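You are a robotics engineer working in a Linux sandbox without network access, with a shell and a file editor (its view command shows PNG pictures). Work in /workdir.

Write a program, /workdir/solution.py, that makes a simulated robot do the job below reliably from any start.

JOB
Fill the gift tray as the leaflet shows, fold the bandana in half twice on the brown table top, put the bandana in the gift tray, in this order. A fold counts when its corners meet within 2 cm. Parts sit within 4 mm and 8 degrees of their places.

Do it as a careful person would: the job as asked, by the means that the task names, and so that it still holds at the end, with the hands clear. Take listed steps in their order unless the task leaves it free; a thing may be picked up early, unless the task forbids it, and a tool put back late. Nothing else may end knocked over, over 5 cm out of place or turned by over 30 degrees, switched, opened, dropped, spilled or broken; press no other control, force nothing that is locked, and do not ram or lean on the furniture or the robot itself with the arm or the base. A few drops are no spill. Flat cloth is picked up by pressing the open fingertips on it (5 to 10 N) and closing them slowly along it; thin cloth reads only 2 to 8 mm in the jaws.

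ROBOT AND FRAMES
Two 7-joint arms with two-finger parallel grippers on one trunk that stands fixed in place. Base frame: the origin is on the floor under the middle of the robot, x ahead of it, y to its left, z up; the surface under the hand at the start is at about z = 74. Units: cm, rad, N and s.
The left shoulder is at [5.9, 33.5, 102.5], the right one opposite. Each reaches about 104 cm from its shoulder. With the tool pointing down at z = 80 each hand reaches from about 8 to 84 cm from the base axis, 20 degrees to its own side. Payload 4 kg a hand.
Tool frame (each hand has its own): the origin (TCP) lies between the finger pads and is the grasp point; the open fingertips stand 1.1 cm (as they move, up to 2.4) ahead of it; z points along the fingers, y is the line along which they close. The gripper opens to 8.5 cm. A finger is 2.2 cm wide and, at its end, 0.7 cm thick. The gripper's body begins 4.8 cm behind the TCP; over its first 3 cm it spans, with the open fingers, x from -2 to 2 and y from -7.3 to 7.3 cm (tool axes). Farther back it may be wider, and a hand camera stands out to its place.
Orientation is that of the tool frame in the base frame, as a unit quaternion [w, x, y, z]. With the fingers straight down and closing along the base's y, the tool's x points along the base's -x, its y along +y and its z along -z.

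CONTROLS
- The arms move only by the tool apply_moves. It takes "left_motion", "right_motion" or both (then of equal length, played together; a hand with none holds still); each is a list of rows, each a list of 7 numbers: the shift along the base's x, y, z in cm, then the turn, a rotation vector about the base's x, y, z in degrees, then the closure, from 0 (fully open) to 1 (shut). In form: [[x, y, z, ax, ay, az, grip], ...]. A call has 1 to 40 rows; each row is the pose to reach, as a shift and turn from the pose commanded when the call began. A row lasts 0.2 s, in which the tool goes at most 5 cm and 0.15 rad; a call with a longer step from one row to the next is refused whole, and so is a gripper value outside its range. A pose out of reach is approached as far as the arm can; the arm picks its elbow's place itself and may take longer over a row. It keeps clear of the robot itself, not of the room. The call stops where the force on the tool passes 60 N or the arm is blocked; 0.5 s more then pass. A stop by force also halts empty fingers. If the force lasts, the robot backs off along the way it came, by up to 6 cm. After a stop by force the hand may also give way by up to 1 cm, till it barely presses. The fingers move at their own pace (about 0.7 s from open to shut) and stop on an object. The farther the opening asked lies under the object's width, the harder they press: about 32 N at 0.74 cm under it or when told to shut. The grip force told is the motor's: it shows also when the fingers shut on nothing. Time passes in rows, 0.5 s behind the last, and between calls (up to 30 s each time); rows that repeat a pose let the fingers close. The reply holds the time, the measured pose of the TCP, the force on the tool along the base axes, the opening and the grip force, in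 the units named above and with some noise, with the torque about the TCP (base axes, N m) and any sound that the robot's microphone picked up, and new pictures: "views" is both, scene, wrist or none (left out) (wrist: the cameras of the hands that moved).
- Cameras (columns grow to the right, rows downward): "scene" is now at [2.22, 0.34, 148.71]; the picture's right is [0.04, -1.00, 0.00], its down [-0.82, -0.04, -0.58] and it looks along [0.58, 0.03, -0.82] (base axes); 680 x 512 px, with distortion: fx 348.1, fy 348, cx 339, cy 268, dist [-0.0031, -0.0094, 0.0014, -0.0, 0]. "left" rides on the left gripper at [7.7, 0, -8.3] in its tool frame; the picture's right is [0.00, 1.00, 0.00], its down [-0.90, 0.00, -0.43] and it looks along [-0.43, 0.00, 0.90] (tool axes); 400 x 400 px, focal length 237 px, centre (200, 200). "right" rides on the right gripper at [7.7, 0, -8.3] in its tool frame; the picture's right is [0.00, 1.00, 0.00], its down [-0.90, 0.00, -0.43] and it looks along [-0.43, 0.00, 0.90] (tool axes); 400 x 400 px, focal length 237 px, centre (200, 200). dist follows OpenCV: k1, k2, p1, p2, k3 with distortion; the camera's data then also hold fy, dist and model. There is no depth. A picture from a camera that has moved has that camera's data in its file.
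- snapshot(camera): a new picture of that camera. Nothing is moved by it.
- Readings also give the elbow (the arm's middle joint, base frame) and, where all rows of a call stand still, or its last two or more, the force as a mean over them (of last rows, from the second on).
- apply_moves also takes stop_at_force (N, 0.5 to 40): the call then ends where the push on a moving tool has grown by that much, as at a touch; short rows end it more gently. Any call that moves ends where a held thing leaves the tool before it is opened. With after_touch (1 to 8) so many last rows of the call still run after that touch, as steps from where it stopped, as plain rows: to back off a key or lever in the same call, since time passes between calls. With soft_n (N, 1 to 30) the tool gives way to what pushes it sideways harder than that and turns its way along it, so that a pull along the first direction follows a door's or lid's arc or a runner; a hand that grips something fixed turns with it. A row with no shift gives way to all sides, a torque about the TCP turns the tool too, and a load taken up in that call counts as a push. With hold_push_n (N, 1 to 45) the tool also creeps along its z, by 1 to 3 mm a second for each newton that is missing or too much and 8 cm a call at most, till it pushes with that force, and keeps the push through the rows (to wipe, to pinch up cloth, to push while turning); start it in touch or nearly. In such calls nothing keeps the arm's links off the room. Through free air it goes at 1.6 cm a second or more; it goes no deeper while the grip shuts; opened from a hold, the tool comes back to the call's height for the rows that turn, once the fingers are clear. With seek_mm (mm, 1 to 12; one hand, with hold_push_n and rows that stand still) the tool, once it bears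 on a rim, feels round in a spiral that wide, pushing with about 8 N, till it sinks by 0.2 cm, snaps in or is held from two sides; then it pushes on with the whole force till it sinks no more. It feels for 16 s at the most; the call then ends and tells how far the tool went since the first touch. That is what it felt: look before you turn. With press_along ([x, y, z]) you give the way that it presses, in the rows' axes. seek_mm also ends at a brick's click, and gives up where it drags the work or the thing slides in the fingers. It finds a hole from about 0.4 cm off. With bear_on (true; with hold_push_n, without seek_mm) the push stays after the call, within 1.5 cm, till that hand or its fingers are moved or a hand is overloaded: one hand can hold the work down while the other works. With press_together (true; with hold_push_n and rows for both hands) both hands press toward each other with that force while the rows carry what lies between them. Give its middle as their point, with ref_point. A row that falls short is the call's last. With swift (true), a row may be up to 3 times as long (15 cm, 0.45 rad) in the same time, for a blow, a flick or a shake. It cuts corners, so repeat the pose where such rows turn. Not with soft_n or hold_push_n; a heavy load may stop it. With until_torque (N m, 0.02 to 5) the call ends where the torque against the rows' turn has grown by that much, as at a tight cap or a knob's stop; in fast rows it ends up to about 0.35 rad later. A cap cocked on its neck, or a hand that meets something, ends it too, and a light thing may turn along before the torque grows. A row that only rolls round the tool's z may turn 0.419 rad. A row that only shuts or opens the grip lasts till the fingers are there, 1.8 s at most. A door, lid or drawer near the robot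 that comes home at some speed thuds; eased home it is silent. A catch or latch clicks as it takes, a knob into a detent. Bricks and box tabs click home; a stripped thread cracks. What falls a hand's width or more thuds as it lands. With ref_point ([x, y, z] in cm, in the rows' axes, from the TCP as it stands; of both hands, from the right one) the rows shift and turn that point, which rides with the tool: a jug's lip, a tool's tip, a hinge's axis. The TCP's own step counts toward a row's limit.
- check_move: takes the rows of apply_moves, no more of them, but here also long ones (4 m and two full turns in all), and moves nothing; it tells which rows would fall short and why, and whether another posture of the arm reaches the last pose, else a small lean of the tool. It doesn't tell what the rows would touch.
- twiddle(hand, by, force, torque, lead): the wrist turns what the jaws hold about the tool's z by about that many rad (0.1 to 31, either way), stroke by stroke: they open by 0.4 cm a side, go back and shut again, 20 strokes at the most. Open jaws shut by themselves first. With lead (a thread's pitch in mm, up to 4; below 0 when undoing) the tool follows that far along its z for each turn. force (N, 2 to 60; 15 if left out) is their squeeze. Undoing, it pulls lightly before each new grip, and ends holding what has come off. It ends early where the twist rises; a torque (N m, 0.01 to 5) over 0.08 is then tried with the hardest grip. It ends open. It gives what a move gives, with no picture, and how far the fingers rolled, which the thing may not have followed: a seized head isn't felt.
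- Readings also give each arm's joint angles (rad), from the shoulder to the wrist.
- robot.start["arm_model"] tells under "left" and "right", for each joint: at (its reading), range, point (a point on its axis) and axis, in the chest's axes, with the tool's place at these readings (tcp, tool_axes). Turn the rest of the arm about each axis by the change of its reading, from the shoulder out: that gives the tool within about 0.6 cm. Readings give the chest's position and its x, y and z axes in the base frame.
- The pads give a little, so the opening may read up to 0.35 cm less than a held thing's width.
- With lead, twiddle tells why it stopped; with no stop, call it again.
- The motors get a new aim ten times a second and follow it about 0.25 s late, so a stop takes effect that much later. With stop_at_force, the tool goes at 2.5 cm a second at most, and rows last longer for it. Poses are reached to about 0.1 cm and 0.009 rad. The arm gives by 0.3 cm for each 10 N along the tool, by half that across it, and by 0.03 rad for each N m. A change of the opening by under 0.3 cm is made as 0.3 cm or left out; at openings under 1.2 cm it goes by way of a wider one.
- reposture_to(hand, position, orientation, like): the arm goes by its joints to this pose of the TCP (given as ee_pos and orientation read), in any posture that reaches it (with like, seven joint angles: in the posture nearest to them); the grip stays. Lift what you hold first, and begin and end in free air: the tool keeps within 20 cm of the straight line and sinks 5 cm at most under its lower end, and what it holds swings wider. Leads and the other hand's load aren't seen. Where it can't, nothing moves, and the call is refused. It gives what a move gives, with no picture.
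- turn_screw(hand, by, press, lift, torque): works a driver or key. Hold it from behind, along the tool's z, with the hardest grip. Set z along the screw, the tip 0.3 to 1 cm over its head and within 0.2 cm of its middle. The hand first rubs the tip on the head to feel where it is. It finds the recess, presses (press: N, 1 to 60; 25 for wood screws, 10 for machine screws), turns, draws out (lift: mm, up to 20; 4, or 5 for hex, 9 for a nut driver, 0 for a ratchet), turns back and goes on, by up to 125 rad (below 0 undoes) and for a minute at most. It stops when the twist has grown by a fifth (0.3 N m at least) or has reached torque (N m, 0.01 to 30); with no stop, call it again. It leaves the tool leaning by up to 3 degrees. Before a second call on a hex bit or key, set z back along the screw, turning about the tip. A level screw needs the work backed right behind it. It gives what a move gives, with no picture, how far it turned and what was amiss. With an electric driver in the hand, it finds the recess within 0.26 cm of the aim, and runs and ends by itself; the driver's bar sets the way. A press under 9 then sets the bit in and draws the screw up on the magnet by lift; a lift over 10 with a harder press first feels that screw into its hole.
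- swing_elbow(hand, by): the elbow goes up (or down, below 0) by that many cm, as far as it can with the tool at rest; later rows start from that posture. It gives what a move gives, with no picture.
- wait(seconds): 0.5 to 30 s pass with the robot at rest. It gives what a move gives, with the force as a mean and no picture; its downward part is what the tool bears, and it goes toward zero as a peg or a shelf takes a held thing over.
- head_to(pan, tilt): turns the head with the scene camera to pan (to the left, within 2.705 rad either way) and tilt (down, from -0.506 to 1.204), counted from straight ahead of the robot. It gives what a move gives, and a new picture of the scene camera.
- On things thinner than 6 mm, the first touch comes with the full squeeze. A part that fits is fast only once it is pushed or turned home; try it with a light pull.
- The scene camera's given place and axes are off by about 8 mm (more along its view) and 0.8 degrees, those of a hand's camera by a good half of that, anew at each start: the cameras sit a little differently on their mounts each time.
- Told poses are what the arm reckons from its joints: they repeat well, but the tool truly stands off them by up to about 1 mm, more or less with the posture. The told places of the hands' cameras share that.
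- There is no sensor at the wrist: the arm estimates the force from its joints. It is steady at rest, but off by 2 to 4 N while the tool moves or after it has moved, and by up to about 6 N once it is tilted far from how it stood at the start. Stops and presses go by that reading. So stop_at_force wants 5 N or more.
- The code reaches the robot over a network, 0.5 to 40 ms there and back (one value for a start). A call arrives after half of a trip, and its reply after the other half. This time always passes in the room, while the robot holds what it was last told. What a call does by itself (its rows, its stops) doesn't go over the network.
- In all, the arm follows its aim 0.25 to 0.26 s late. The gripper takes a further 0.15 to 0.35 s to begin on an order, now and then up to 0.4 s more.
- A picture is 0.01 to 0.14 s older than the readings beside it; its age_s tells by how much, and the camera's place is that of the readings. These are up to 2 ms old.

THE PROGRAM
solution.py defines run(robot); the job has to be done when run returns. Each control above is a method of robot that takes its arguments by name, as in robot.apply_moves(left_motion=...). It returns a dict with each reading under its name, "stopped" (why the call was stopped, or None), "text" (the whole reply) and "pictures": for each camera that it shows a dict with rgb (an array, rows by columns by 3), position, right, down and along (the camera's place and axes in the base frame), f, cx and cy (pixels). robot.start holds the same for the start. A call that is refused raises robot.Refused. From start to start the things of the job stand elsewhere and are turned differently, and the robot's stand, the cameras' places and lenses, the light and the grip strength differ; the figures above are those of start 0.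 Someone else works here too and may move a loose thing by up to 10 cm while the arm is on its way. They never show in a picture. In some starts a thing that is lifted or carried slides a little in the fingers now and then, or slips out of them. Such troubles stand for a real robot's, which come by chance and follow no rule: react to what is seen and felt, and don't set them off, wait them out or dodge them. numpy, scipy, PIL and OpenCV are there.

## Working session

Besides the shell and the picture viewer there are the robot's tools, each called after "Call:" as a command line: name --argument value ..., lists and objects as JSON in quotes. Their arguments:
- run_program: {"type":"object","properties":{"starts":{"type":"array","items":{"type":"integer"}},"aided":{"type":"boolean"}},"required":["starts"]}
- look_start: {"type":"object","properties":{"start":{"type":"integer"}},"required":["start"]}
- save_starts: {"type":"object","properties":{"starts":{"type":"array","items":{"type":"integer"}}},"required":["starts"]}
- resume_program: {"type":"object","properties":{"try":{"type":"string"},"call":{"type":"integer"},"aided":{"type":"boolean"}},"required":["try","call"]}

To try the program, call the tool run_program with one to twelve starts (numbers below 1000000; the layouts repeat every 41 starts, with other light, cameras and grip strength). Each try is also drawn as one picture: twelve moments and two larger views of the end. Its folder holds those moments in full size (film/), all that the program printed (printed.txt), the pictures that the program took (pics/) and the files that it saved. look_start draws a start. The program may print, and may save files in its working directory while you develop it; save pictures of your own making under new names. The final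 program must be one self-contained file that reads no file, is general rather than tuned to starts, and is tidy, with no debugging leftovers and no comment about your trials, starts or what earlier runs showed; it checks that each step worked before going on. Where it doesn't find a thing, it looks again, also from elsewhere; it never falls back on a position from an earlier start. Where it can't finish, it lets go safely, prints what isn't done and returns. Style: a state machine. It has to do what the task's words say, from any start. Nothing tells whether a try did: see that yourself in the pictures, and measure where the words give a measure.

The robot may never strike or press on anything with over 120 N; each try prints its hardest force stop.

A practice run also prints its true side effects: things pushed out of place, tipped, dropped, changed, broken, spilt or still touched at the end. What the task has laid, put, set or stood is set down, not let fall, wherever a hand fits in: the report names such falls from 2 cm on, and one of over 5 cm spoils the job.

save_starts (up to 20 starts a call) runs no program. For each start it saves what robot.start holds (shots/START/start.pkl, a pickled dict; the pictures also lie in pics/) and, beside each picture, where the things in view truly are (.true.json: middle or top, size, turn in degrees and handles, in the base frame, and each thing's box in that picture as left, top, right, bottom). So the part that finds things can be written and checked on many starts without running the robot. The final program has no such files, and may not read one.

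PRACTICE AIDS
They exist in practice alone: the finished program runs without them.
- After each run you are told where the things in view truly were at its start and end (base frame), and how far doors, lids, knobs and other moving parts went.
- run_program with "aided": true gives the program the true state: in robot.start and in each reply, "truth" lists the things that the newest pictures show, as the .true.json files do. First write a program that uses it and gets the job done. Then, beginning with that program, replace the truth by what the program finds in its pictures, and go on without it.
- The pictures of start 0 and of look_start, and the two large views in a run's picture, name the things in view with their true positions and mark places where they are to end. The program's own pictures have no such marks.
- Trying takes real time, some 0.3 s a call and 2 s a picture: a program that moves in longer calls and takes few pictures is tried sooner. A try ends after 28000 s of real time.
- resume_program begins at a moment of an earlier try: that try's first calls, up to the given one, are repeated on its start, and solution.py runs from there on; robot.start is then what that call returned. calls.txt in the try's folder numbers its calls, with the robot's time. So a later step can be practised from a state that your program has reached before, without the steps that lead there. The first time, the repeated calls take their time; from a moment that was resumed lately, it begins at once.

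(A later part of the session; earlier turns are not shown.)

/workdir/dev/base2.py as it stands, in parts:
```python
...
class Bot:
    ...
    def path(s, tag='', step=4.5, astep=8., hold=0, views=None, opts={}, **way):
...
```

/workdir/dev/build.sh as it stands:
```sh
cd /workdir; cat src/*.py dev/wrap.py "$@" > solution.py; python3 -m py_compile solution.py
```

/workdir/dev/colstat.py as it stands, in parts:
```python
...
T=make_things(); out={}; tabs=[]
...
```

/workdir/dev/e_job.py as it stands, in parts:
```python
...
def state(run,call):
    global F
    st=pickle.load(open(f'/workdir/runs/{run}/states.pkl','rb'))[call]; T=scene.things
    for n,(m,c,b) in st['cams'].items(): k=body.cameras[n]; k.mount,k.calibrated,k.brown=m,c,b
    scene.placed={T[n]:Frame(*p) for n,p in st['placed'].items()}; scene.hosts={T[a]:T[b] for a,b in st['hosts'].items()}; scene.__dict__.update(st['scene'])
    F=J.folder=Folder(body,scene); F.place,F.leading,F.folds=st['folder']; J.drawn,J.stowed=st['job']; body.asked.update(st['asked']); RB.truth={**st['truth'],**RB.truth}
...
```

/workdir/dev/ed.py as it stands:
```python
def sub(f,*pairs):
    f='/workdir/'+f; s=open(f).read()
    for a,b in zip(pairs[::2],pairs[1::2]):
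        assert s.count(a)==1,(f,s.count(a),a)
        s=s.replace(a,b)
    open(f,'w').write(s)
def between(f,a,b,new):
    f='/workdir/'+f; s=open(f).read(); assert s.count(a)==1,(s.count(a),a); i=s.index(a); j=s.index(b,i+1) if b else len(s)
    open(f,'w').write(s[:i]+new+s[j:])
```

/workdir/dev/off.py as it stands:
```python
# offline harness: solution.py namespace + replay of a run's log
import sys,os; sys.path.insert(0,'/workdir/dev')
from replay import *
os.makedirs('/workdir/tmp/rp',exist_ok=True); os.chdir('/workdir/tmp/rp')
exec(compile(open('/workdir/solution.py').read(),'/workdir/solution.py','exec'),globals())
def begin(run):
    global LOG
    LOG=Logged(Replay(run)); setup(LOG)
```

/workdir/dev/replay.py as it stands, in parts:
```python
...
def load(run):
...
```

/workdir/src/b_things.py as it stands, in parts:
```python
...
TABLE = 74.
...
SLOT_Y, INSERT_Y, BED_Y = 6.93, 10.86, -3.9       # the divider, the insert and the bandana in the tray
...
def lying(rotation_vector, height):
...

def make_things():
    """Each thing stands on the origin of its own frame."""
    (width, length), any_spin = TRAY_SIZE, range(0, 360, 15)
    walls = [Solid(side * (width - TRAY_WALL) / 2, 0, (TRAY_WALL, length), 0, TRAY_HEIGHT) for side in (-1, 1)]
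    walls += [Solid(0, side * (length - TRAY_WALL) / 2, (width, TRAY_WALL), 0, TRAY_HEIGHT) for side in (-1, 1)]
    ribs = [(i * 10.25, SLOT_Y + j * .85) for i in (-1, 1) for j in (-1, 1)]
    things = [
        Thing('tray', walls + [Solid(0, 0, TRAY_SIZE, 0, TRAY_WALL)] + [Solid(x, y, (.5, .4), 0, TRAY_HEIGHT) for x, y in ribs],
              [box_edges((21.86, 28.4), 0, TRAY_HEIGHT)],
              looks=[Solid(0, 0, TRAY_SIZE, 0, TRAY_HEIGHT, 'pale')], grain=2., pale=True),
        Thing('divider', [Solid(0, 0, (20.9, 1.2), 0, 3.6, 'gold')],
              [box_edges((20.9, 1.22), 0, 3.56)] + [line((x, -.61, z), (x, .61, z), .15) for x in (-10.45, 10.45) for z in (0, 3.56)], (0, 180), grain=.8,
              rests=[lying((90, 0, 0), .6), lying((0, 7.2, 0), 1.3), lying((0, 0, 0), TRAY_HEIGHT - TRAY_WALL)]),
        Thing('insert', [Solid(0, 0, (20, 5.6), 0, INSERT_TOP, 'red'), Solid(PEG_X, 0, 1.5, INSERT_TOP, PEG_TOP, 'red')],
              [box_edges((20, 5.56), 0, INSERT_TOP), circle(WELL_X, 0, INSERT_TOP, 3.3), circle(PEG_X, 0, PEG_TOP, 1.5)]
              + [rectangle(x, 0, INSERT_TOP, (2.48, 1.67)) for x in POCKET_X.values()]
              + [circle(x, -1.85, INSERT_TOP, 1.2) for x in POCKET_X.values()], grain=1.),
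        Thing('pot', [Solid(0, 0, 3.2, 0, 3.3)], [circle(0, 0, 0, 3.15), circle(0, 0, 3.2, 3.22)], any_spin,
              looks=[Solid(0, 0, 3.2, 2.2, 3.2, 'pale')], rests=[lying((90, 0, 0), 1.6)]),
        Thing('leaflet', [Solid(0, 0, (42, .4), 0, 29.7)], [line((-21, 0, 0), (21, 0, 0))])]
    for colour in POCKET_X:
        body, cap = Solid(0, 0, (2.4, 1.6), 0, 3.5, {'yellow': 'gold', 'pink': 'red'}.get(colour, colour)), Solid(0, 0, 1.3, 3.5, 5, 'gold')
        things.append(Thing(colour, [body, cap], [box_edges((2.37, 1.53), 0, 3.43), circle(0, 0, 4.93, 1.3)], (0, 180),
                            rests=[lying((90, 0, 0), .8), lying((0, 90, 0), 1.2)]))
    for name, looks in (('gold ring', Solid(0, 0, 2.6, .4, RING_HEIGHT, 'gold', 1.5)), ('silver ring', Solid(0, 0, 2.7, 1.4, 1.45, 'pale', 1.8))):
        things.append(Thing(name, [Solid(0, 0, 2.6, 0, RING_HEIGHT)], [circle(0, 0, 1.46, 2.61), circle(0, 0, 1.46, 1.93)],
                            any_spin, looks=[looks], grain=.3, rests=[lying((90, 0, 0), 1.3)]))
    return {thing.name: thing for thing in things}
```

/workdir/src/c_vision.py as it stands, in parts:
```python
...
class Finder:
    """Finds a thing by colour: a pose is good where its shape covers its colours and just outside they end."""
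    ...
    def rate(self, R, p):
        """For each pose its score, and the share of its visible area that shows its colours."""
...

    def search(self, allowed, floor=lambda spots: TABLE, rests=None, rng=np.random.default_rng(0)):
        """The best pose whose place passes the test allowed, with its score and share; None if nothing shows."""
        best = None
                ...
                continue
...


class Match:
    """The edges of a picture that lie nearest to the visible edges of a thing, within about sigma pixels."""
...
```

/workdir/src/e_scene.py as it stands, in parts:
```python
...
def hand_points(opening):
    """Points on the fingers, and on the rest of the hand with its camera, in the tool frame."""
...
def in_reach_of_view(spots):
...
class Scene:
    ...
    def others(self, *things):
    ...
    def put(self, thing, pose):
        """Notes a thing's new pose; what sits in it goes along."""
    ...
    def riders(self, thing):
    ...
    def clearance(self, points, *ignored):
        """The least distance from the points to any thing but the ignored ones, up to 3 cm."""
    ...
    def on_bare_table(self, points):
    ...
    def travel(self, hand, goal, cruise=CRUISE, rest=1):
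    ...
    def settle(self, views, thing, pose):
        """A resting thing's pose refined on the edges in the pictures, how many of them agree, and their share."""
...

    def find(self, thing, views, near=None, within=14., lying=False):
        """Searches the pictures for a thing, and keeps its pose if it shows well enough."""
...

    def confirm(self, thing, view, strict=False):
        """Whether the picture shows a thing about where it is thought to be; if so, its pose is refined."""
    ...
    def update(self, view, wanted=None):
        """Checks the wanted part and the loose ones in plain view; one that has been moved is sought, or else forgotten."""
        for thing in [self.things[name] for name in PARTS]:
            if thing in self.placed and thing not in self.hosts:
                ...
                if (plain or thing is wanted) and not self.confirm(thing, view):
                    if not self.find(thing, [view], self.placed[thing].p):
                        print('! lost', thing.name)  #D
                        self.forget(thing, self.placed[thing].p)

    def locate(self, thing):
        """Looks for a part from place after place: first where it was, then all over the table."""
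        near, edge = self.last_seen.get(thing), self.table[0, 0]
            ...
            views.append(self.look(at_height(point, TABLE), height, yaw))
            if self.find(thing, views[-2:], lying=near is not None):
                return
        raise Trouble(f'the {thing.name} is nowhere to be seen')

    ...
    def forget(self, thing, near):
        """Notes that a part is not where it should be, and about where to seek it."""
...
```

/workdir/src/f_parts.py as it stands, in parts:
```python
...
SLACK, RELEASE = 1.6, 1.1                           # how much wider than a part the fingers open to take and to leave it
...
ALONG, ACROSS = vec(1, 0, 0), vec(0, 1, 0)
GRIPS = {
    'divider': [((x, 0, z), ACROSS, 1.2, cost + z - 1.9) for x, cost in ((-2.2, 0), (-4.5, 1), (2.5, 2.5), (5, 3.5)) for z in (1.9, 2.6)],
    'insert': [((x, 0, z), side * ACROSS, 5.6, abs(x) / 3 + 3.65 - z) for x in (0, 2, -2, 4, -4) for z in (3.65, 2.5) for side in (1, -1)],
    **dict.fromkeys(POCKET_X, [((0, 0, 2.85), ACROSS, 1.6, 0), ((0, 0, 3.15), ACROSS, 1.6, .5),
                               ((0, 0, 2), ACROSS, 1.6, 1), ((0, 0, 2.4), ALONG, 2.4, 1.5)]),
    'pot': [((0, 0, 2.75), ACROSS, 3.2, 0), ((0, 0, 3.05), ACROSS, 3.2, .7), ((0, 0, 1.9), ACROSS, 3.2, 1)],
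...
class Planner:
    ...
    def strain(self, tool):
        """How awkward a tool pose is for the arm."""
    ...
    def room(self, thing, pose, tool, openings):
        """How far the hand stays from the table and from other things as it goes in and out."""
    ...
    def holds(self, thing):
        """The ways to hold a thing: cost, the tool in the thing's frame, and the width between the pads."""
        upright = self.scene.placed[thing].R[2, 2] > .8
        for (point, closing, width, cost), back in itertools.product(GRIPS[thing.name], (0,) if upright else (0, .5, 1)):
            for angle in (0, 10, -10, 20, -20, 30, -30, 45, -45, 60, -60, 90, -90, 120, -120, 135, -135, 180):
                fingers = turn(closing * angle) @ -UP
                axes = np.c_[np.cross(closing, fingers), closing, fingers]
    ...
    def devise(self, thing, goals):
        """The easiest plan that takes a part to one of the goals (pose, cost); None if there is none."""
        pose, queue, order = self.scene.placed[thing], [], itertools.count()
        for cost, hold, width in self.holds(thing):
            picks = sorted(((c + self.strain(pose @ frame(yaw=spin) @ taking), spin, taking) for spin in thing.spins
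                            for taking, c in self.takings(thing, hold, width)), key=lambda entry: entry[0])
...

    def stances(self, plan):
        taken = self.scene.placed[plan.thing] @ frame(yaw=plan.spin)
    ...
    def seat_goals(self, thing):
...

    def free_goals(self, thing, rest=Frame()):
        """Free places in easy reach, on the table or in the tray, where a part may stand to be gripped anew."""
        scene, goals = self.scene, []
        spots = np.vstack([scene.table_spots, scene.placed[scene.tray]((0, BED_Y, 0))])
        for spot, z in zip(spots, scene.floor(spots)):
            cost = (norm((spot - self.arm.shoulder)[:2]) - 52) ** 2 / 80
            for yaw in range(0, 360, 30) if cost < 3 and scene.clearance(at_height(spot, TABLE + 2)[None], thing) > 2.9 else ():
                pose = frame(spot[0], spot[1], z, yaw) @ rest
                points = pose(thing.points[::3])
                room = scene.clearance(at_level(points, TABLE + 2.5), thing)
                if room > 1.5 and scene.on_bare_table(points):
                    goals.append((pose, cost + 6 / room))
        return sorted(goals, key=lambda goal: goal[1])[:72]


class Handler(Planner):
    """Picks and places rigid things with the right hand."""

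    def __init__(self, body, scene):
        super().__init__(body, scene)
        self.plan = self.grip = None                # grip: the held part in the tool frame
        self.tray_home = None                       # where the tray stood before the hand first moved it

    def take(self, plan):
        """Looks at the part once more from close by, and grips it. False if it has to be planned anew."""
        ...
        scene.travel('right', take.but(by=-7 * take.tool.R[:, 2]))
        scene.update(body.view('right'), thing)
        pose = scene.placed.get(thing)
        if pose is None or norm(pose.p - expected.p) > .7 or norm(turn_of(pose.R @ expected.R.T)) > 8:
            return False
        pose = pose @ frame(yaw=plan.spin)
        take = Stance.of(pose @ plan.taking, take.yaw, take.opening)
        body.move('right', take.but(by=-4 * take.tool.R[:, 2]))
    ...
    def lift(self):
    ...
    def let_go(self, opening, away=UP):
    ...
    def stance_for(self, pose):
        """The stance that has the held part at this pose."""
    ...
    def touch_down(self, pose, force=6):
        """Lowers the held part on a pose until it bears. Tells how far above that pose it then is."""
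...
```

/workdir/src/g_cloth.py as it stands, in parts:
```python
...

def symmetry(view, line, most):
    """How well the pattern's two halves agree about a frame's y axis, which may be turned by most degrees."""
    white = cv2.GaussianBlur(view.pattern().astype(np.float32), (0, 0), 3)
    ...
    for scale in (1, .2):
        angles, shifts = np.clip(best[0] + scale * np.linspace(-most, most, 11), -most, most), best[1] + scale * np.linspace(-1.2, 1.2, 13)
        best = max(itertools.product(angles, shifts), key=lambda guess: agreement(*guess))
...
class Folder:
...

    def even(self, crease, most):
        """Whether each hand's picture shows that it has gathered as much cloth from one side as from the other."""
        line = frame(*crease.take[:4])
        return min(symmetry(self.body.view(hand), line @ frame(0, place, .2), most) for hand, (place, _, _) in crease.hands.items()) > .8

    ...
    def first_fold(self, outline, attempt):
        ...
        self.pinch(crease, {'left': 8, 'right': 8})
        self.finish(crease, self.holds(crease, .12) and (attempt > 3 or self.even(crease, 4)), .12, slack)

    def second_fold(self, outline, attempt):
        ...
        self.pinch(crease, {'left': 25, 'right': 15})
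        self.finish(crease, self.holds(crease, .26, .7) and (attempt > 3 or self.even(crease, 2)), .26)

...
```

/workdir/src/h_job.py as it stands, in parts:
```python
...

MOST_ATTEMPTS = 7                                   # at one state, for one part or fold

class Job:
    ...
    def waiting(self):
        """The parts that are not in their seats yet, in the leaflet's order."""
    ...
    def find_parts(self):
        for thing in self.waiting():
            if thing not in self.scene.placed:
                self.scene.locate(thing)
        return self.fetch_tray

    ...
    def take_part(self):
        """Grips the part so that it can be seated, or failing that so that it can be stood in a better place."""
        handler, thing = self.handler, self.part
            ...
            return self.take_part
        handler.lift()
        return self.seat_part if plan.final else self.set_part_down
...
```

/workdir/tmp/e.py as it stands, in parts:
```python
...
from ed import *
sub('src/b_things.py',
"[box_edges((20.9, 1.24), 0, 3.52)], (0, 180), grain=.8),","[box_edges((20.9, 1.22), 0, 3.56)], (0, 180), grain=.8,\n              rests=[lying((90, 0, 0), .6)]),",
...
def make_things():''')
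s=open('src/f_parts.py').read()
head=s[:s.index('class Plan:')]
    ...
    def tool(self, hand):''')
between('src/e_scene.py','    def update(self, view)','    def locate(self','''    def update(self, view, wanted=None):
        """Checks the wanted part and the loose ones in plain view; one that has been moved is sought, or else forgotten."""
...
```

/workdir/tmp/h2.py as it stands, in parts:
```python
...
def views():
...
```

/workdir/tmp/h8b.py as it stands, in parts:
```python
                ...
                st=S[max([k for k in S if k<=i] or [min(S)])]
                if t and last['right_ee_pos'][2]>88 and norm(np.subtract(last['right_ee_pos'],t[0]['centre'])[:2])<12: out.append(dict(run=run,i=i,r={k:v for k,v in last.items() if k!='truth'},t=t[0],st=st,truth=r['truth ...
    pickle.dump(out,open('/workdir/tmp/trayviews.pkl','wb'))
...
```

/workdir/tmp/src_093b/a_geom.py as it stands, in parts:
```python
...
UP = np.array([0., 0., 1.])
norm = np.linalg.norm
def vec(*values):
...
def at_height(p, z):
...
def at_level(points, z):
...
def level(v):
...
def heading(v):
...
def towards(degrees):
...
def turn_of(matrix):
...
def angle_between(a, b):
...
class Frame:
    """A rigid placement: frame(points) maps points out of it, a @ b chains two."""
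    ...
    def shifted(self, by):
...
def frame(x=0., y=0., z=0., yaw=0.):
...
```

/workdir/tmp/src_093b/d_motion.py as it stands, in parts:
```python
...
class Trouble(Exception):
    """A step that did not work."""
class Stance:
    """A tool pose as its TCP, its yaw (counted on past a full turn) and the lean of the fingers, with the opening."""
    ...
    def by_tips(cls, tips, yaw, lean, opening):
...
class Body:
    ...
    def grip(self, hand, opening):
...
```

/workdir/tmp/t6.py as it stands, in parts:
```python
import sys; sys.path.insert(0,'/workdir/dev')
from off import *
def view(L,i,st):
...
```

View /workdir/tmp/m.png

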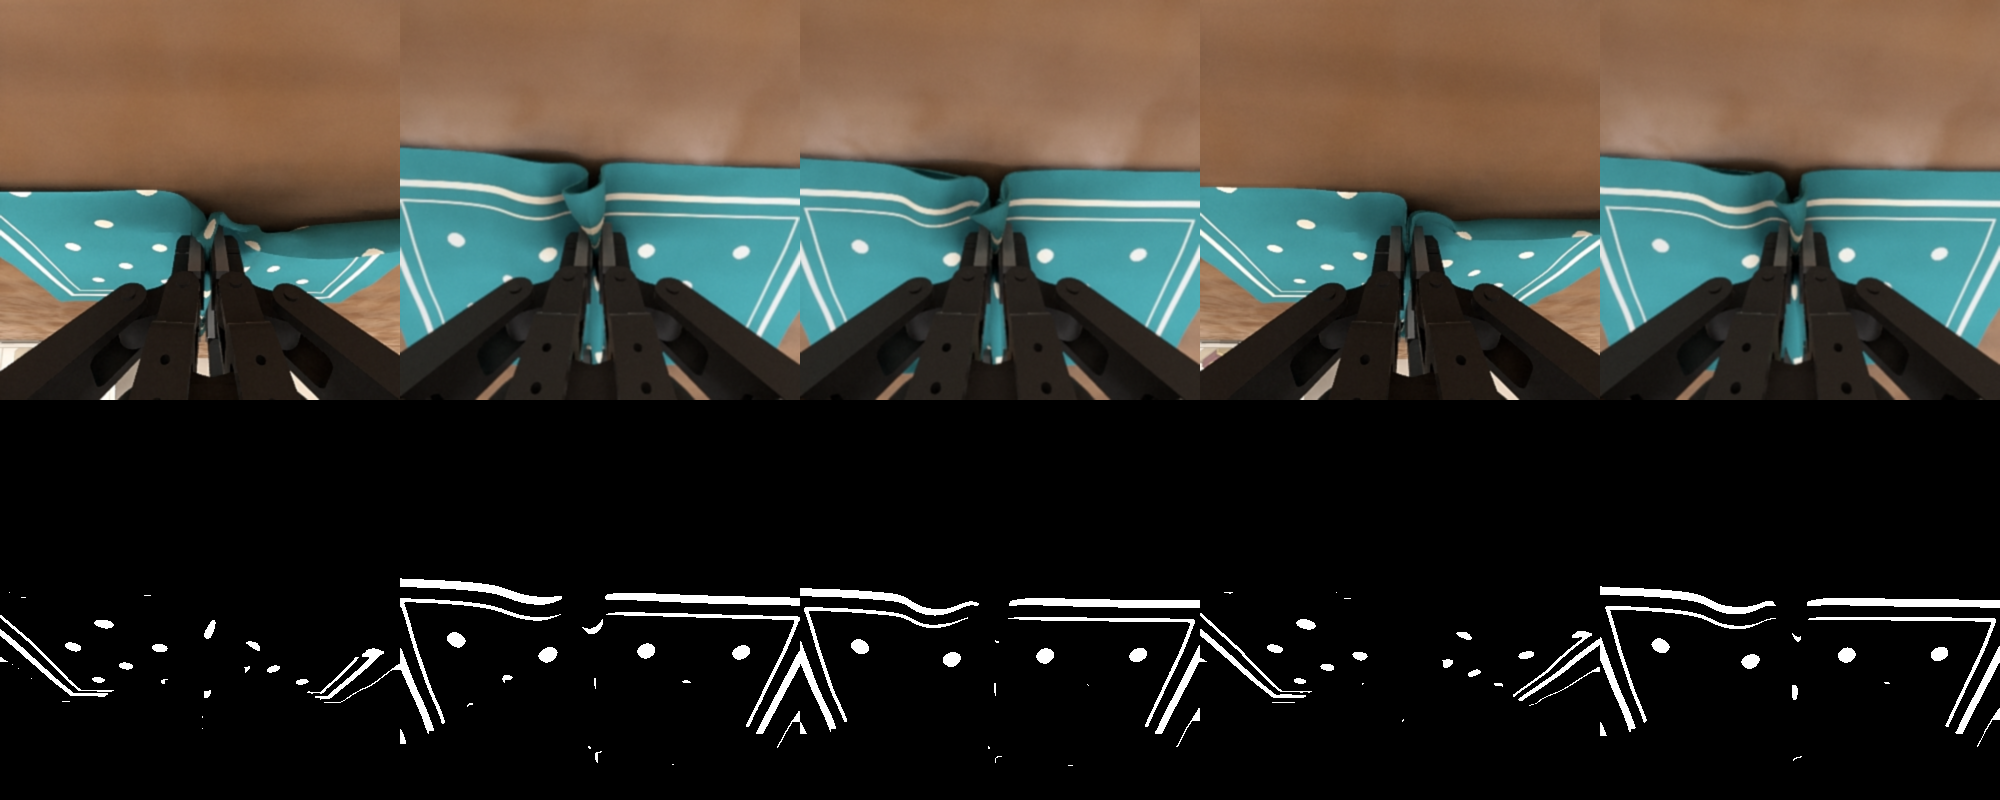

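```bash
cd /workdir; cat > tmp/e1.py <<'E'
import sys; sys.path.insert(0,'/workdir/dev')
from ed import *
sub('src/g_cloth.py',"self.holds(crease, .26, .7) and (attempt > 3 or self.even(crease, 2)), .26)","self.holds(crease, .26, .7), .26)",
 "(attempt > 3 or self.even(crease, 4))","(attempt > 2 or self.even(crease))","def even(self, crease, most):","def even(self, crease):",
 "line @ frame(0, place, .2), most) for","line @ frame(0, place, .2)) for",
 '''def symmetry(view, line, most):
    """How well the pattern's two halves agree about a frame's y axis, which may be turned by most degrees."""''','''def symmetry(view, line):
    """How well the pattern's two halves agree about a line near a frame's y axis."""''',
 "np.clip(best[0] + scale * np.linspace(-most, most, 11), -most, most), best[1]","best[0] + scale * np.linspace(-4, 4, 11), best[1]")
between('src/c_vision.py','    def search(self, allowed','class Match:','''    def search(self, allowed, floor, rest, rng=np.random.default_rng(0)):
        """The best pose in this way of resting whose place passes the test allowed, and its share; None if nothing shows."""
        middle = rest(self.thing.looks[0].mid)
        spots, chances = self.spots(TABLE + middle[2], rng)
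        chances = chances * allowed(spots)
        if not chances.any():
            return None
        count = int(np.clip(np.count_nonzero(chances), 400, 2500))
        tries = np.c_[spots[rng.choice(len(spots), count, p=chances / chances.sum()), :2], rng.uniform(0, 360, count)]
        for spread in (2., 1.4, 1., .7, .5, .3, .2, .12, .07):
            R = Rotation.from_euler('z', tries[:, 2:], degrees=True).as_matrix()
            p = np.c_[tries[:, :2], np.zeros(len(tries)) + floor(tries[:, :2])] + R @ (rest.p - at_height(middle, 0))
            score, share = self.rate(R @ rest.R, p)
            order = np.argsort(-np.where(allowed(p), score, -np.inf))[:int(4 + 25 * spread)]
            scatter = spread * self.thing.grain * vec(1, 1, 50 / self.thing.radius)
            tries = np.vstack([tries[order], np.repeat(tries[order], 8, 0) + rng.normal(size=(8 * len(order), 3)) * scatter])
            tries[len(order)::4, 2] += 90 * (spread > .9)
        return Frame(p[order[0]], R[order[0]] @ rest.R), share[order[0]]


''')
between('src/e_scene.py','    def find(self, thing','    def confirm(','''    def find(self, thing, views, near=None, within=14., fallen=False):
        """Searches the pictures for a thing, upright unless it may have fallen, and keeps its pose if it shows well enough."""
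        finder, refuted = Finder(thing, views, self.others(thing, *self.riders(thing), *[self.tray] * fallen)), []
        floor = self.floor if thing is not self.tray else lambda spots: TABLE

        def allowed(spots):
            chosen = in_reach_of_view(spots) if near is None else norm((spots - near)[:, :2], axis=1) < within
            return np.all([chosen] + [norm((spots - spot)[:, :2], axis=1) > thing.radius for spot in refuted], 0)

        for attempt in range(3):
            needed = (.65 if thing is self.tray else .78) if views[0].camera.calibrated else .42 + .15 * attempt
            guesses, fits = list(filter(None, (finder.search(allowed, floor, rest) for rest in thing.rests[:None if fallen else 1]))), []
            for pose, coloured in guesses:
                flips = sorted([pose, pose @ frame(yaw=180)], key=lambda flip: -flip.R[:, 0] @ self.placed.get(thing, pose).R[:, 0])
                for flip in flips[:2 if thing is self.insert and upright(pose) else 1] if coloured > .35 else ():
                    fits.append(self.settle(views, thing, flip))
                    print('  found', thing.name, round(coloured, 2), fits[-1][1], round(fits[-1][2], 2), fits[-1][0].p, round(heading(fits[-1][0].R[:, 0]), 1), fits[-1][0].R[2])  #D
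            fits = [(agreeing * share, pose) for pose, agreeing, share in fits if share > needed and agreeing >= 12]
            if fits:
                self.put(thing, max(fits, key=lambda entry: entry[0])[1])
                return True
            refuted += [pose.p for pose, _ in guesses[:1]]
        return False

''')
sub('src/e_scene.py','''        """Checks the wanted part and the loose ones in plain view; one that has been moved is sought, or else forgotten."""
''','''        """Checks the wanted part and the loose ones in plain view. False if one has been moved: it is sought, or else forgotten."""
        unmoved = True
''','''                    if not self.find(thing, [view], self.placed[thing].p):
                        print('! lost', thing.name)  #D
                        self.forget(thing, self.placed[thing].p)
''','''                    before = self.placed[thing]
                    if not self.find(thing, [view], before.p, fallen=True):
                        print('! lost', thing.name)  #D
                        self.forget(thing, before.p)
                    unmoved &= thing in self.placed and alike(self.placed[thing], before, thing)
        return unmoved
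''','''            if self.find(thing, views[-2:], lying=near is not None):
                return
''','''            if self.find(thing, views[-2:], fallen=near is not None):
                return self.update(views[-1])
''')
sub('src/b_things.py','''def make_things():''','''def upright(pose):
    return pose.R[2, 2] > .8


def alike(pose, other, thing):
    """Whether two poses of a thing are the same for all that matters to a grip."""
    angle = min(norm(turn_of(pose.R @ frame(yaw=spin).R @ other.R.T)) for spin in thing.spins)
    return norm(pose.p - other.p) < .7 and angle < 8


def make_things():''',"rests=[lying((90, 0, 0), 1.6)]),","rests=[lying((90, 0, 0), 1.6), lying((180, 0, 0), 3.2)]),")
sub('src/f_parts.py','''        scene.update(body.view('right'), thing)
        pose = scene.placed.get(thing)
        if pose is None or norm(pose.p - expected.p) > .7 or norm(turn_of(pose.R @ expected.R.T)) > 8:
            return False
        pose = pose @ frame(yaw=plan.spin)
''','''        if not scene.update(body.view('right'), thing) or not alike(scene.placed[thing], expected, thing):
            return False
        pose = min((scene.placed[thing] @ frame(yaw=spin) for spin in thing.spins),
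                   key=lambda pose: norm(turn_of(pose.R @ (expected @ frame(yaw=plan.spin)).R.T)))
''','''((0, 0, 2.4), ALONG, 2.4, 1.5)]),''','''((0, 0, 2.4), ALONG, 2.4, 1.5), ((0, 0, 1.7), ALONG, 2.4, 3)]),''',
'''        upright = self.scene.placed[thing].R[2, 2] > .8
        for (point, closing, width, cost), back in itertools.product(GRIPS[thing.name], (0,) if upright else (0, .5, 1)):
            for angle in (0, 10, -10, 20, -20, 30, -30, 45, -45, 60, -60, 90, -90, 120, -120, 135, -135, 180):
''','''        standing = upright(self.scene.placed[thing])
        for (point, closing, width, cost), back in itertools.product(GRIPS[thing.name], (0,) if standing else (0, .35, .7, 1.15)):
            cost = cost if standing else abs(point[2] - thing.solids[0].mid[2])
            for angle in (0, 10, -10, 20, -20, 30, -30, 45, -45, 60, -60, 75, -75, 90, -90, 105, -105, 120, -120, 135, -135):
''','''                    goals.append((pose, cost + 6 / room))
''','''                    askew = angle_between(pose.R[:, 2], level(self.arm.shoulder - spot)) * (not upright(pose))
                    goals.append((pose, cost + 6 / room + askew / 15))
''','''        """Free places in easy reach, on the table or in the tray, where a part may stand to be gripped anew."""''',
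'''        """Free places in easy reach, on the table or in the tray, where a part may stand, or lie top first, to be gripped anew."""''',
'''    def stances(self, plan):''','''    def choose(self, thing):
        """A plan that seats a part; failing that, one that stands it in a better place, or lays a fallen one there."""
        standing = upright(self.scene.placed[thing])
        plan = standing and self.devise(thing, self.seat_goals(thing))
        if plan:
            plan.final = True
        for rest in thing.rests[:1 if standing else None]:
            plan = plan or self.devise(thing, self.free_goals(thing, rest))
        if not plan:
            raise Trouble(f'there is no way to grip the {thing.name}')
        return plan

    def stances(self, plan):''')
between('src/h_job.py','''        """Grips the part so that''','''        handler.lift()''','''        if any(thing not in self.scene.placed for thing in self.waiting()):
            self.find_parts()
        plan = self.handler.choose(self.part)
        if not self.handler.take(plan):
            return self.take_part
''')
sub('src/h_job.py','        handler.lift()','        self.handler.lift()','MOST_ATTEMPTS = 7 ','MOST_ATTEMPTS = 10')
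sub('src/h_job.py','''        if any(thing not in self.scene.placed for thing in self.waiting()):
            self.find_parts()
''','''        self.scene.locate(*self.waiting())
''','''        for thing in self.waiting():
            if thing not in self.scene.placed:
                self.scene.locate(thing)
''','''        self.scene.locate(*self.waiting())
''')
sub('src/e_scene.py','''    def locate(self, thing):
''','''    def locate(self, *things):
        """Seeks those of the parts whose places are not known."""
        for thing in things * 2:
            if thing not in self.placed:
                self.seek(thing)

    def seek(self, thing):
''')
E
python3 tmp/e1.py; sh dev/build.sh dev/e_job.py; cat > tmp/p1.py <<'E'
import sys,time; sys.path.insert(0,'/workdir/tmp')
from t6 import *
run,key,snap=sys.argv[1],int(sys.argv[2]),int(sys.argv[3])
import off
L=load(run); S=pickle.load(open(f'/workdir/runs/{run}/states.pkl','rb')); print(list(S))
off.begin(run); off.state(run,key); sc,H=off.scene,off.J.handler
off.body.reading={**[r for _,_,r in L[:snap] if 'right_ee_pos' in r][-1]}
v=view(L,snap,S[key]); T=sc.things
t=time.time(); sc.placed.pop(T['yellow'],None); print(sc.find(T['yellow'],[v],fallen=True), sc.update(v), time.time()-t)
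for n in ('yellow','pink'):
    t=time.time(); p=H.choose(T[n]); print(n,p.goal.p,p.goal.R[:,2],time.time()-t)
    sc.placed[T[n]]=p.goal
    t=time.time(); p=H.choose(T[n]); print(n,p.goal.p,p.goal.R[:,2],time.time()-t)
E
python3 tmp/p1.py 112_start16 74 76
```

```text
[14, 24, 30, 43, 45, 52, 60, 61, 67, 68, 74, 76, 82, 87, 92, 97, 102, 107]
  found yellow 0.87 44 0.54 [62.24 -8.12 74.  ] 164.3 [-0. -0.  1.]
  found yellow 0.94 55 0.87 [62.72 -8.07 74.8 ] -117.9 [-0.  1.  0.]
  found yellow 0.91 44 0.62 [63.24 -8.23 75.2 ] -165.6 [-1.  0.  0.]
  confirm yellow 55 0.87 [0.01 0.   0.  ]
  confirm pink 25 0.35 [ 0.32 -0.17 -0.  ]
  found pink 0.7 36 0.44 [72.94 -6.56 74.  ] -131.6 [-0. -0.  1.]
  found pink 0.82 77 0.95 [71.84 -7.18 74.8 ] -42.2 [-0. -1.  0.]
  found pink 0.77 54 0.67 [71.6  -7.39 75.2 ] -107.6 [ 1. -0.  0.]
  confirm gold ring 51 1.0 [ 0.01 -0.03 -0.  ]
  confirm silver ring 51 1.0 [ 0.02 -0.02  0.  ]
True False 1.826798439025879
  plan yellow 4.0 [0.   1.87 1.7 ] lean [-0.  0.] [0. 0.] yaw 152 180
yellow [ 67.  -32.   74.8] [-1.  0.  0.] 3.997068405151367
  plan yellow 3.8 [0.   1.87 1.7 ] lean [0. 0.] [0. 0.] yaw 180 180
yellow [ 67.  -32.   74.8] [-1.  0.  0.] 3.0728917121887207
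  plan pink 7.6 [0.   2.15 1.12] lean [10.08 11.1 ] [-12.99   7.5 ] yaw 48 150
pink [ 52.  -68.   74.8] [-0.87  0.5   0.  ] 1.3615148067474365
  plan pink 4.3 [0.   1.87 1.7 ] lean [ 0. -0.] [0. 0.] yaw 150 180
pink [ 64.  -26.   74.8] [-1.  0.  0.] 2.7424204349517822
```

```bash
cd /workdir; cat > tmp/p2.py <<'E'
import sys,time; sys.path.insert(0,'/workdir/tmp')
from t6 import *
run,key,snap='112_start16',74,76
import off
L=load(run); S=pickle.load(open(f'/workdir/runs/{run}/states.pkl','rb'))
off.begin(run); off.state(run,key); sc,H=off.scene,off.J.handler
off.body.reading={**[r for _,_,r in L[:snap] if 'right_ee_pos' in r][-1]}
T=sc.things; y=T['yellow']
sc.placed[y]=pose=frame(67,-32,74,-90)@y.rests[1]; print(pose.R[:,2])
goals=H.free_goals(y); print(sorted({(tuple(g.p[:2]),round(c,1)) for g,c in goals}))
for cost,hold,w in H.holds(y):
    for spin in (0,180):
        tool=pose@frame(yaw=spin)@hold
        if H.strain(tool)<np.inf:
            pl=sorted((H.strain(g@hold),k) for k,(g,c) in enumerate(goals))
            if pl[0][0]<np.inf:
                g=goals[pl[0][1]][0]
                print(round(cost,2),hold.p,w,spin,round(H.strain(tool),1),np.round(H.room(y,pose,tool,(w,w+1.6)),2),round(pl[0][0],1),np.round(H.room(y,g,g@hold,(w,w+1.1)),2))
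E
python3 tmp/p2.py | head -60
```

```text
[-1. -0.  0.]
[((np.float64(49.0), np.float64(-68.0)), np.float64(2.1)), ((np.float64(49.0), np.float64(-8.0)), np.float64(2.1)), ((np.float64(49.0), np.float64(-8.0)), np.float64(2.2)), ((np.float64(49.0), np.float64(-5.0)), np.float64(2.0)), ((np.float64(52.0), np.float64(-26.0)), np.float64(2.4)), ((np.float64(52.0), np.float64(-8.0)), np.float64(2.1)), ((np.float64(52.0), np.float64(-5.0)), np.float64(2.1)), ((np.float64(52.0), np.float64(-5.0)), np.float64(2.2)), ((np.float64(61.0), np.float64(-26.0)), np.float64(2.2)), ((np.float64(61.0), np.float64(-26.0)), np.float64(2.3)), ((np.float64(61.0), np.float64(-23.0)), np.float64(2.2)), ((np.float64(61.0), np.float64(-23.0)), np.float64(2.3)), ((np.float64(61.0), np.float64(-20.0)), np.float64(2.3)), ((np.float64(61.0), np.float64(-17.0)), np.float64(2.4))]
0.65 [ 0.   -1.08  3.48] 2.4 180 8.9 [-0.17 -0.61] 6.3 [0.61 0.99]
0.65 [0.   1.08 3.48] 2.4 0 6.3 [-0.17 -0.61] 6.3 [3.   0.99]
1.0 [ 0.   -1.32  3.72] 2.4 180 8.9 [-0.15 -0.37] 6.3 [0.71 1.23]
1.0 [0.   1.32 3.72] 2.4 0 6.3 [-0.15 -0.37] 6.3 [3.   1.23]
1.35 [ 0.   -1.57  3.97] 2.4 180 8.9 [-0.07 -0.12] 6.3 [0.65 1.48]
1.35 [0.   1.57 3.97] 2.4 0 6.3 [-0.07 -0.12] 6.3 [3.   1.48]
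1.8 [ 0.   -1.89  4.29] 2.4 180 8.9 [0.03 0.2 ] 6.3 [0.63 1.8 ]
1.8 [0.   1.89 4.29] 2.4 0 6.3 [0.03 0.2 ] 6.3 [3.  1.8]
0.05 [ 0.   -1.08  2.78] 2.4 180 8.9 [ 0.05 -0.61] 6.3 [0.32 0.29]
0.05 [0.   1.08 2.78] 2.4 0 6.3 [ 0.05 -0.61] 6.3 [3.   0.29]
0.4 [ 0.   -1.32  3.02] 2.4 180 8.9 [-0.03 -0.37] 6.3 [0.2  0.53]
0.4 [0.   1.32 3.02] 2.4 0 6.3 [-0.03 -0.37] 6.3 [3.   0.53]
0.75 [ 0.   -1.57  3.27] 2.4 180 8.9 [-0.11 -0.12] 6.3 [0.23 0.78]
0.75 [0.   1.57 3.27] 2.4 0 6.3 [-0.11 -0.12] 6.3 [3.   0.78]
1.2 [ 0.   -1.89  3.59] 2.4 180 8.9 [-0.09  0.2 ] 6.3 [0.32 1.1 ]
1.2 [0.   1.89 3.59] 2.4 0 6.3 [-0.09  0.2 ] 6.3 [3.  1.1]
```

```bash
cd /workdir; cat > tmp/e1.py <<'E'
import sys; sys.path.insert(0,'/workdir/dev')
from ed import *
between('src/f_parts.py','    def free_goals(','class Handler(','''    def free_goals(self, thing, rest=Frame()):
        """Free places in easy reach, on the table or in the tray, where a part may be left to be gripped anew.

        One that is left lying points its top at the arm, with room for the leaning hand that is to stand it up."""
        scene, goals, hand = self.scene, [], np.vstack(hand_points(4.5))
        spots = np.vstack([scene.table_spots, scene.placed[scene.tray]((0, BED_Y, 0))])
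        for spot, z in zip(spots, scene.floor(spots)):
            cost = (norm((spot - self.arm.shoulder)[:2]) - 52) ** 2 / 80
            for yaw in range(0, 360, 30) if cost < 3 and scene.clearance(at_height(spot, TABLE + 2)[None], thing) > 2.9 else ():
                pose = frame(spot[0], spot[1], z, yaw) @ rest
                points, top = pose(thing.points[::3]), pose.R[:, 2]
                askew = 0 if upright(pose) else angle_between(top, level(self.arm.shoulder - spot))
                if askew < 50 and scene.on_bare_table(points):
                    needed = [at_level(points, TABLE + 2.5)]
                    if not upright(pose):
                        needed.append(Stance.by_tips(pose((0, 0, 1.7)), heading(top), -45 * top, 4.5).tool(hand))
                    room = scene.clearance(np.vstack(needed), thing)
                    goals += [(pose, cost + 6 / room + askew / 15)] if room > 1.5 else []
        return sorted(goals, key=lambda goal: goal[1])[:72]


''')
sub('src/f_parts.py','''            plan = plan or self.devise(thing, self.free_goals(thing, rest))''','''            plan = plan or self.devise(thing, self.free_goals(thing, rest))''',
'''        for cost, hold, width in self.holds(thing):
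            picks''','''        for cost, hold, width in self.holds(thing) if goals else ():
            picks''')
E
python3 tmp/e1.py; sh dev/build.sh dev/e_job.py; python3 tmp/p1.py 112_start16 74 76 | grep -v "found\|confirm"
```

```text
[14, 24, 30, 43, 45, 52, 60, 61, 67, 68, 74, 76, 82, 87, 92, 97, 102, 107]
True False 1.8179728984832764
  plan yellow 5.1 [0.   1.87 1.7 ] lean [-0.  0.] [0. 0.] yaw 152 180
yellow [ 67.  -20.   74.8] [-1.  0.  0.] 3.663900375366211
  plan yellow 19.3 [0.   1.89 3.59] lean [45. -0.] [  0. -45.] yaw 180 270
yellow [49. -5. 74.] [0. 0. 1.] 1.645946741104126
  plan pink 8.8 [0.   2.15 1.12] lean [10.08 11.1 ] [-12.99   7.5 ] yaw 48 150
pink [ 52.  -35.   74.8] [-0.87  0.5   0.  ] 1.33111572265625
  plan pink 4.9 [0.   1.87 1.7 ] lean [ 0. -0.] [ 0. -0.] yaw 150 150
pink [ 52.  -35.   74.8] [-0.87  0.5   0.  ] 1.4041118621826172
```

```bash
cd /workdir; cat > tmp/e1.py <<'E'
import sys; sys.path.insert(0,'/workdir/dev')
from ed import *
sub('src/f_parts.py',"[:2]) - 52) ** 2 / 80","[:2]) - (52 if upright(rest) else 64)) ** 2 / (80 if upright(rest) else 20)")
E
python3 tmp/e1.py; sh dev/build.sh dev/e_job.py; python3 tmp/p1.py 112_start16 74 76 | grep -v "found\|confirm"; echo "state('112_start16',74); J.part=scene.things['yellow']; scene.last_seen[J.part]=vec(68.9,-14.2,89); go('find_parts',until='check_tray')" > tmp/queue.txt
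```

```text
[14, 24, 30, 43, 45, 52, 60, 61, 67, 68, 74, 76, 82, 87, 92, 97, 102, 107]
True False 1.621915340423584
  plan yellow 3.7 [0.   1.87 1.7 ] lean [-0.  0.] [0. 0.] yaw 152 180
yellow [ 70.  -20.   74.8] [-1.  0.  0.] 3.799837827682495
  plan yellow 19.3 [0.   1.89 3.59] lean [45. -0.] [  0. -45.] yaw 180 270
yellow [49. -5. 74.] [0. 0. 1.] 1.5236260890960693
  plan pink 10.2 [0.   2.15 1.82] lean [10.08 11.1 ] [-15.   0.] yaw 48 180
pink [ 70.  -29.   74.8] [-1.  0.  0.] 1.2206876277923584
  plan pink 19.3 [0.   1.89 3.59] lean [45. -0.] [  0. -45.] yaw 180 270
pink [49. -5. 74.] [0. 0. 1.] 1.5195999145507812
```

Call:
resume_program --try "112_start16" --call 74 --aided true

```text
start 16: the program ran to its end; ended at 475 s after 184 calls; force stops 0; side effects: none; picture: runs/113_start16/film.png
truly, at the start (base frame, cm): gift tray middle [68.5, -52.2, 75.5], turned 162.0 degrees; divider bar middle [79.5, -14.0, 75.8], turned 94.0 degrees; velvet insert middle [66.1, -21.8, 77.3], turned -92.0 degrees; yellow miniature middle [70.1, -3.1, 76.5], turned 1.0 degrees; green miniature middle [49.0, -12.9, 76.5], turned -26.0 degrees; blue miniature middle [57.0, -7.7, 76.5], turned 171.0 degrees; pink miniature middle [71.5, -6.9, 76.5], turned 145.0 degrees; hand cream pot middle [57.4, -30.4, 75.6], turned 122.0 degrees; gold scarf ring middle [54.9, -13.9, 74.7], turned -158.0 degrees; silver scarf ring middle [55.7, -22.6, 74.7], turned -134.0 degrees; bandana middle [63.6, 16.2, 74.2], its own corners [[47.9, 32.8, 74.2], [46.5, 1.1, 74.1], [79.0, -1.3, 74.3], [80.9, 31.8, 74.1]], 94% lying open; brown table top top [80.5, -13.0, 74.0], turned -90.0 degrees; gift tray top [69.7, -48.6, 74.4], turned 162.0 degrees
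truly, at the end (base frame, cm): gift tray middle [61.7, -51.5, 75.5], turned 162.0 degrees; divider bar middle [59.6, -58.0, 76.2], turned 162.0 degrees; velvet insert middle [58.1, -61.9, 77.7], turned 162.0 degrees; yellow miniature middle [65.9, -64.4, 79.1], turned -18.0 degrees; green miniature middle [62.9, -63.4, 79.1], turned -18.0 degrees; blue miniature middle [60.0, -62.5, 79.1], turned 163.0 degrees; pink miniature middle [57.0, -61.6, 79.1], turned 162.0 degrees; hand cream pot middle [53.6, -60.4, 78.2], turned 124.0 degrees; gold scarf ring middle [50.1, -59.3, 78.9], turned -154.0 degrees; silver scarf ring middle [50.1, -59.3, 80.4], turned -147.0 degrees; bandana middle [63.6, 16.2, 74.2], its own corners [[47.9, 32.8, 74.2], [46.5, 1.1, 74.1], [79.0, -1.3, 74.3], [80.9, 31.8, 74.1]], 94% lying open; brown table top top [80.5, -13.0, 74.0], turned -90.0 degrees; gift tray top [62.9, -47.9, 74.4], turned 162.0 degrees
ok
! END insert 0.21 0.14 -0.00 | cloth 46.2 at 19.1 -61.1 top 76.0 real 506
```

```bash
cd /workdir; grep -E '^!|STATE (take|set_part|recover)|found|held|take \[|plan' runs/113_start16/calls.log | cut -c1-140 | head -70
cat >> dev/e_job.py <<'E'
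def topple(name,k):
    H=J.handler; t=scene.things[name]
    holds=H.holds
    def fallen_holds(thing):
        keep=scene.placed[thing]; scene.placed[thing]=keep@thing.rests[1]; out=list(holds(thing)); scene.placed[thing]=keep; return out
    H.holds=fallen_holds
    goals=[(frame(*s[:2],TABLE,yaw)@t.rests[k],0) for s in sorted(scene.table_spots,key=lambda s:abs(norm((s-H.arm.shoulder)[:2])-60)-scene.clearance(np.array([s+r*towards(a)+2*UP for r in (0,4,8) for a in range(0,360,45)]),t)*3)[:6] for yaw in range(0,360,30)]
    plan=H.devise(t,goals); H.holds=holds; assert H.take(plan); H.lift(); above=H.stance_for(plan.goal.shifted(2.5*UP)); scene.travel('right',above); H.touch_down(plan.goal); scene.placed[t]=plan.goal; H.let_go(plan.width+SLACK)
    scene.forget(t,plan.goal.p); print('! toppled',name,plan.goal.p,plan.goal.R[:,2])
E
sh dev/build.sh dev/e_job.py; python3 -c "
import pickle; S=pickle.load(open('runs/112_start13/states.pkl','rb')); print([(k,v['name'],len(v['hosts'])) for k,v in S.items() if v['name']=='next_part'])"
```

```text
! job state('112_start16',74); J.part=scene.things['yellow']; scene.last_seen[J.part]=vec(68.9,-14.2,89); go('find_parts',until='check_tray'
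  found yellow 0.84 41 0.51 [61.57 -7.64 74.  ] 151.1 [-0. -0.  1.]
  found yellow 0.97 57 0.9 [62.72 -8.06 74.8 ] -117.5 [-0.  1.  0.]
  found yellow 0.92 44 0.62 [63.24 -8.21 75.2 ] -158.6 [-1.  0.  0.]
  found pink 0.7 37 0.45 [72.95 -6.57 74.  ] -131.3 [-0. -0.  1.]
  found pink 0.83 78 0.96 [71.85 -7.19 74.8 ] -41.8 [-0. -1.  0.]
  found pink 0.76 53 0.65 [71.6 -7.4 75.2] -107.8 [ 1. -0.  0.]
STATE take_part yellow 0
  plan yellow 3.7 [0.   1.87 1.7 ] lean [-0.  0.] [0. 0.] yaw 153 180
  take [-0.08  0.03 -0.06] width 2.4 5.9
STATE set_part_down yellow 0
  held 46 0.98 [-0.08  0.03  0.  ] [-0.01  0.22 -0.08]
! set down yellow [ 70.  -20.   74.8] 0.0
STATE take_part yellow 1
  plan yellow 19.3 [0.   1.89 3.59] lean [45. -0.] [  0. -45.] yaw 180 270
  take [-0.03 -0.04  0.02] width 2.4 20.6
STATE set_part_down yellow 1
  held 32 0.94 [0.03 0.05 0.02] [ 0.03 -0.1   0.01]
! set down yellow [49. -5. 74.] 0.09
STATE take_part yellow 2
  plan yellow 1.6 [0.  0.  4.4] lean [0. 0.] [ 0.03 -0.01] yaw 180 162
  take [-0.02  0.05 -0.06] width 1.6 21.9
  held 37 0.97 [-0.    0.02 -0.  ] [0.07 0.17 0.02]
  held 35 0.92 [ 0.02  0.02 -0.  ] [0.12 0.18 0.01]
STATE take_part green 0
  plan green 0.8 [0.  0.  4.4] lean [0. 0.] [ 0.06 -0.02] yaw 153 162
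  take [0.01 0.04 0.  ] width 1.6 22.1
  held 32 0.86 [0.05 0.08 0.  ] [0.2  0.02 0.03]
  held 36 0.95 [ 0.   -0.01  0.  ] [ 0.05  0.14 -0.01]
STATE take_part blue 0
  plan blue 0.8 [0.  0.  4.4] lean [0. 0.] [ 0.06 -0.02] yaw 170 162
  take [-0.01  0.02  0.01] width 1.6 22.4
  held 35 0.73 [0.2  0.03 0.  ] [0.   0.08 0.07]
  held 40 0.87 [0.1  0.02 0.  ] [ 0.03 -0.05  0.02]
! rim blue 0 2.02
  held 44 0.86 [-0.01  0.01 -0.24] [ 0.16  1.21 -0.02]
! rim blue 1 1.77
  held 45 0.88 [-0.    0.   -0.14] [ 0.1   1.39 -0.04]
! rim blue 2 1.62
  held 39 0.89 [-0.   -0.04  0.01] [ 0.16  0.88 -0.09]
! rim blue 3 1.58
  held 33 0.75 [0.14 0.05 0.  ] [ 0.1  -0.01  0.08]
STATE take_part pink 0
  plan pink 8.3 [0.   2.15 1.12] lean [10.1  11.09] [-12.99  -7.5 ] yaw 48 210
  take [0.05 0.   0.03] width 2.4 20.8
STATE set_part_down pink 0
  held 34 0.72 [ 0.01  0.03 -0.01] [ 0.01 -0.22 -0.03]
! set down pink [61.  -5.  74.8] 0.0
STATE take_part pink 1
  plan pink 19.2 [0.   1.89 3.59] lean [38.97 22.5 ] [-38.97  22.5 ] yaw 210 150
  take [ 0.01  0.01 -0.01] width 2.4 20.6
STATE set_part_down pink 1
  held 33 0.97 [-0.    0.   -0.01] [ 0.02 -0.01 -0.02]
! set down pink [49. -5. 74.] 0.14
STATE take_part pink 2
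  plan pink 1.0 [0.  0.  4.4] lean [0. 0.] [ 0.1  -0.01] yaw 240 162
  take [ 0.03 -0.01 -0.01] width 1.6 21.9
  held 34 0.89 [-0.04  0.02 -0.  ] [0.1  0.17 0.01]
  held 33 0.92 [0.06 0.   0.  ] [ 0.11  0.08 -0.02]
STATE take_part pot 0
  plan pot 1.2 [0.   0.   4.21] lean [ 0. -0.] [ 0.12 -0.03] yaw 128 132
  take [ 0.01  0.02 -0.05] width 3.15 5.9
  held 33 0.89 [-0.    0.06 -0.01] [ 0.09  0.04 -0.  ]
  held 35 0.92 [ 0.03  0.04 -0.  ] [ 0.07  0.   -0.  ]
STATE take_part gold ring 0
  plan gold ring 1.1 [0.   0.   2.66] lean [-0.  0.] [ 0.12 -0.01] yaw 177 177
  take [ 0.06 -0.05  0.08] width 2.6 21.2
  held 32 0.78 [-0.    0.02 -0.  ] [ 0.   -0.06 -0.  ]
  held 30 0.73 [-0.02  0.01 -0.  ] [-0.01 -0.04 -0.  ]
STATE take_part silver ring 0
[(36, 'next_part', 1), (52, 'next_part', 2), (68, 'next_part', 3), (84, 'next_part', 4), (124, 'next_part', 5), (140, 'next_part', 6), (156, 'next_part', 7), (174, 'next_part', 8), (190, 'next_part', 9)]
```

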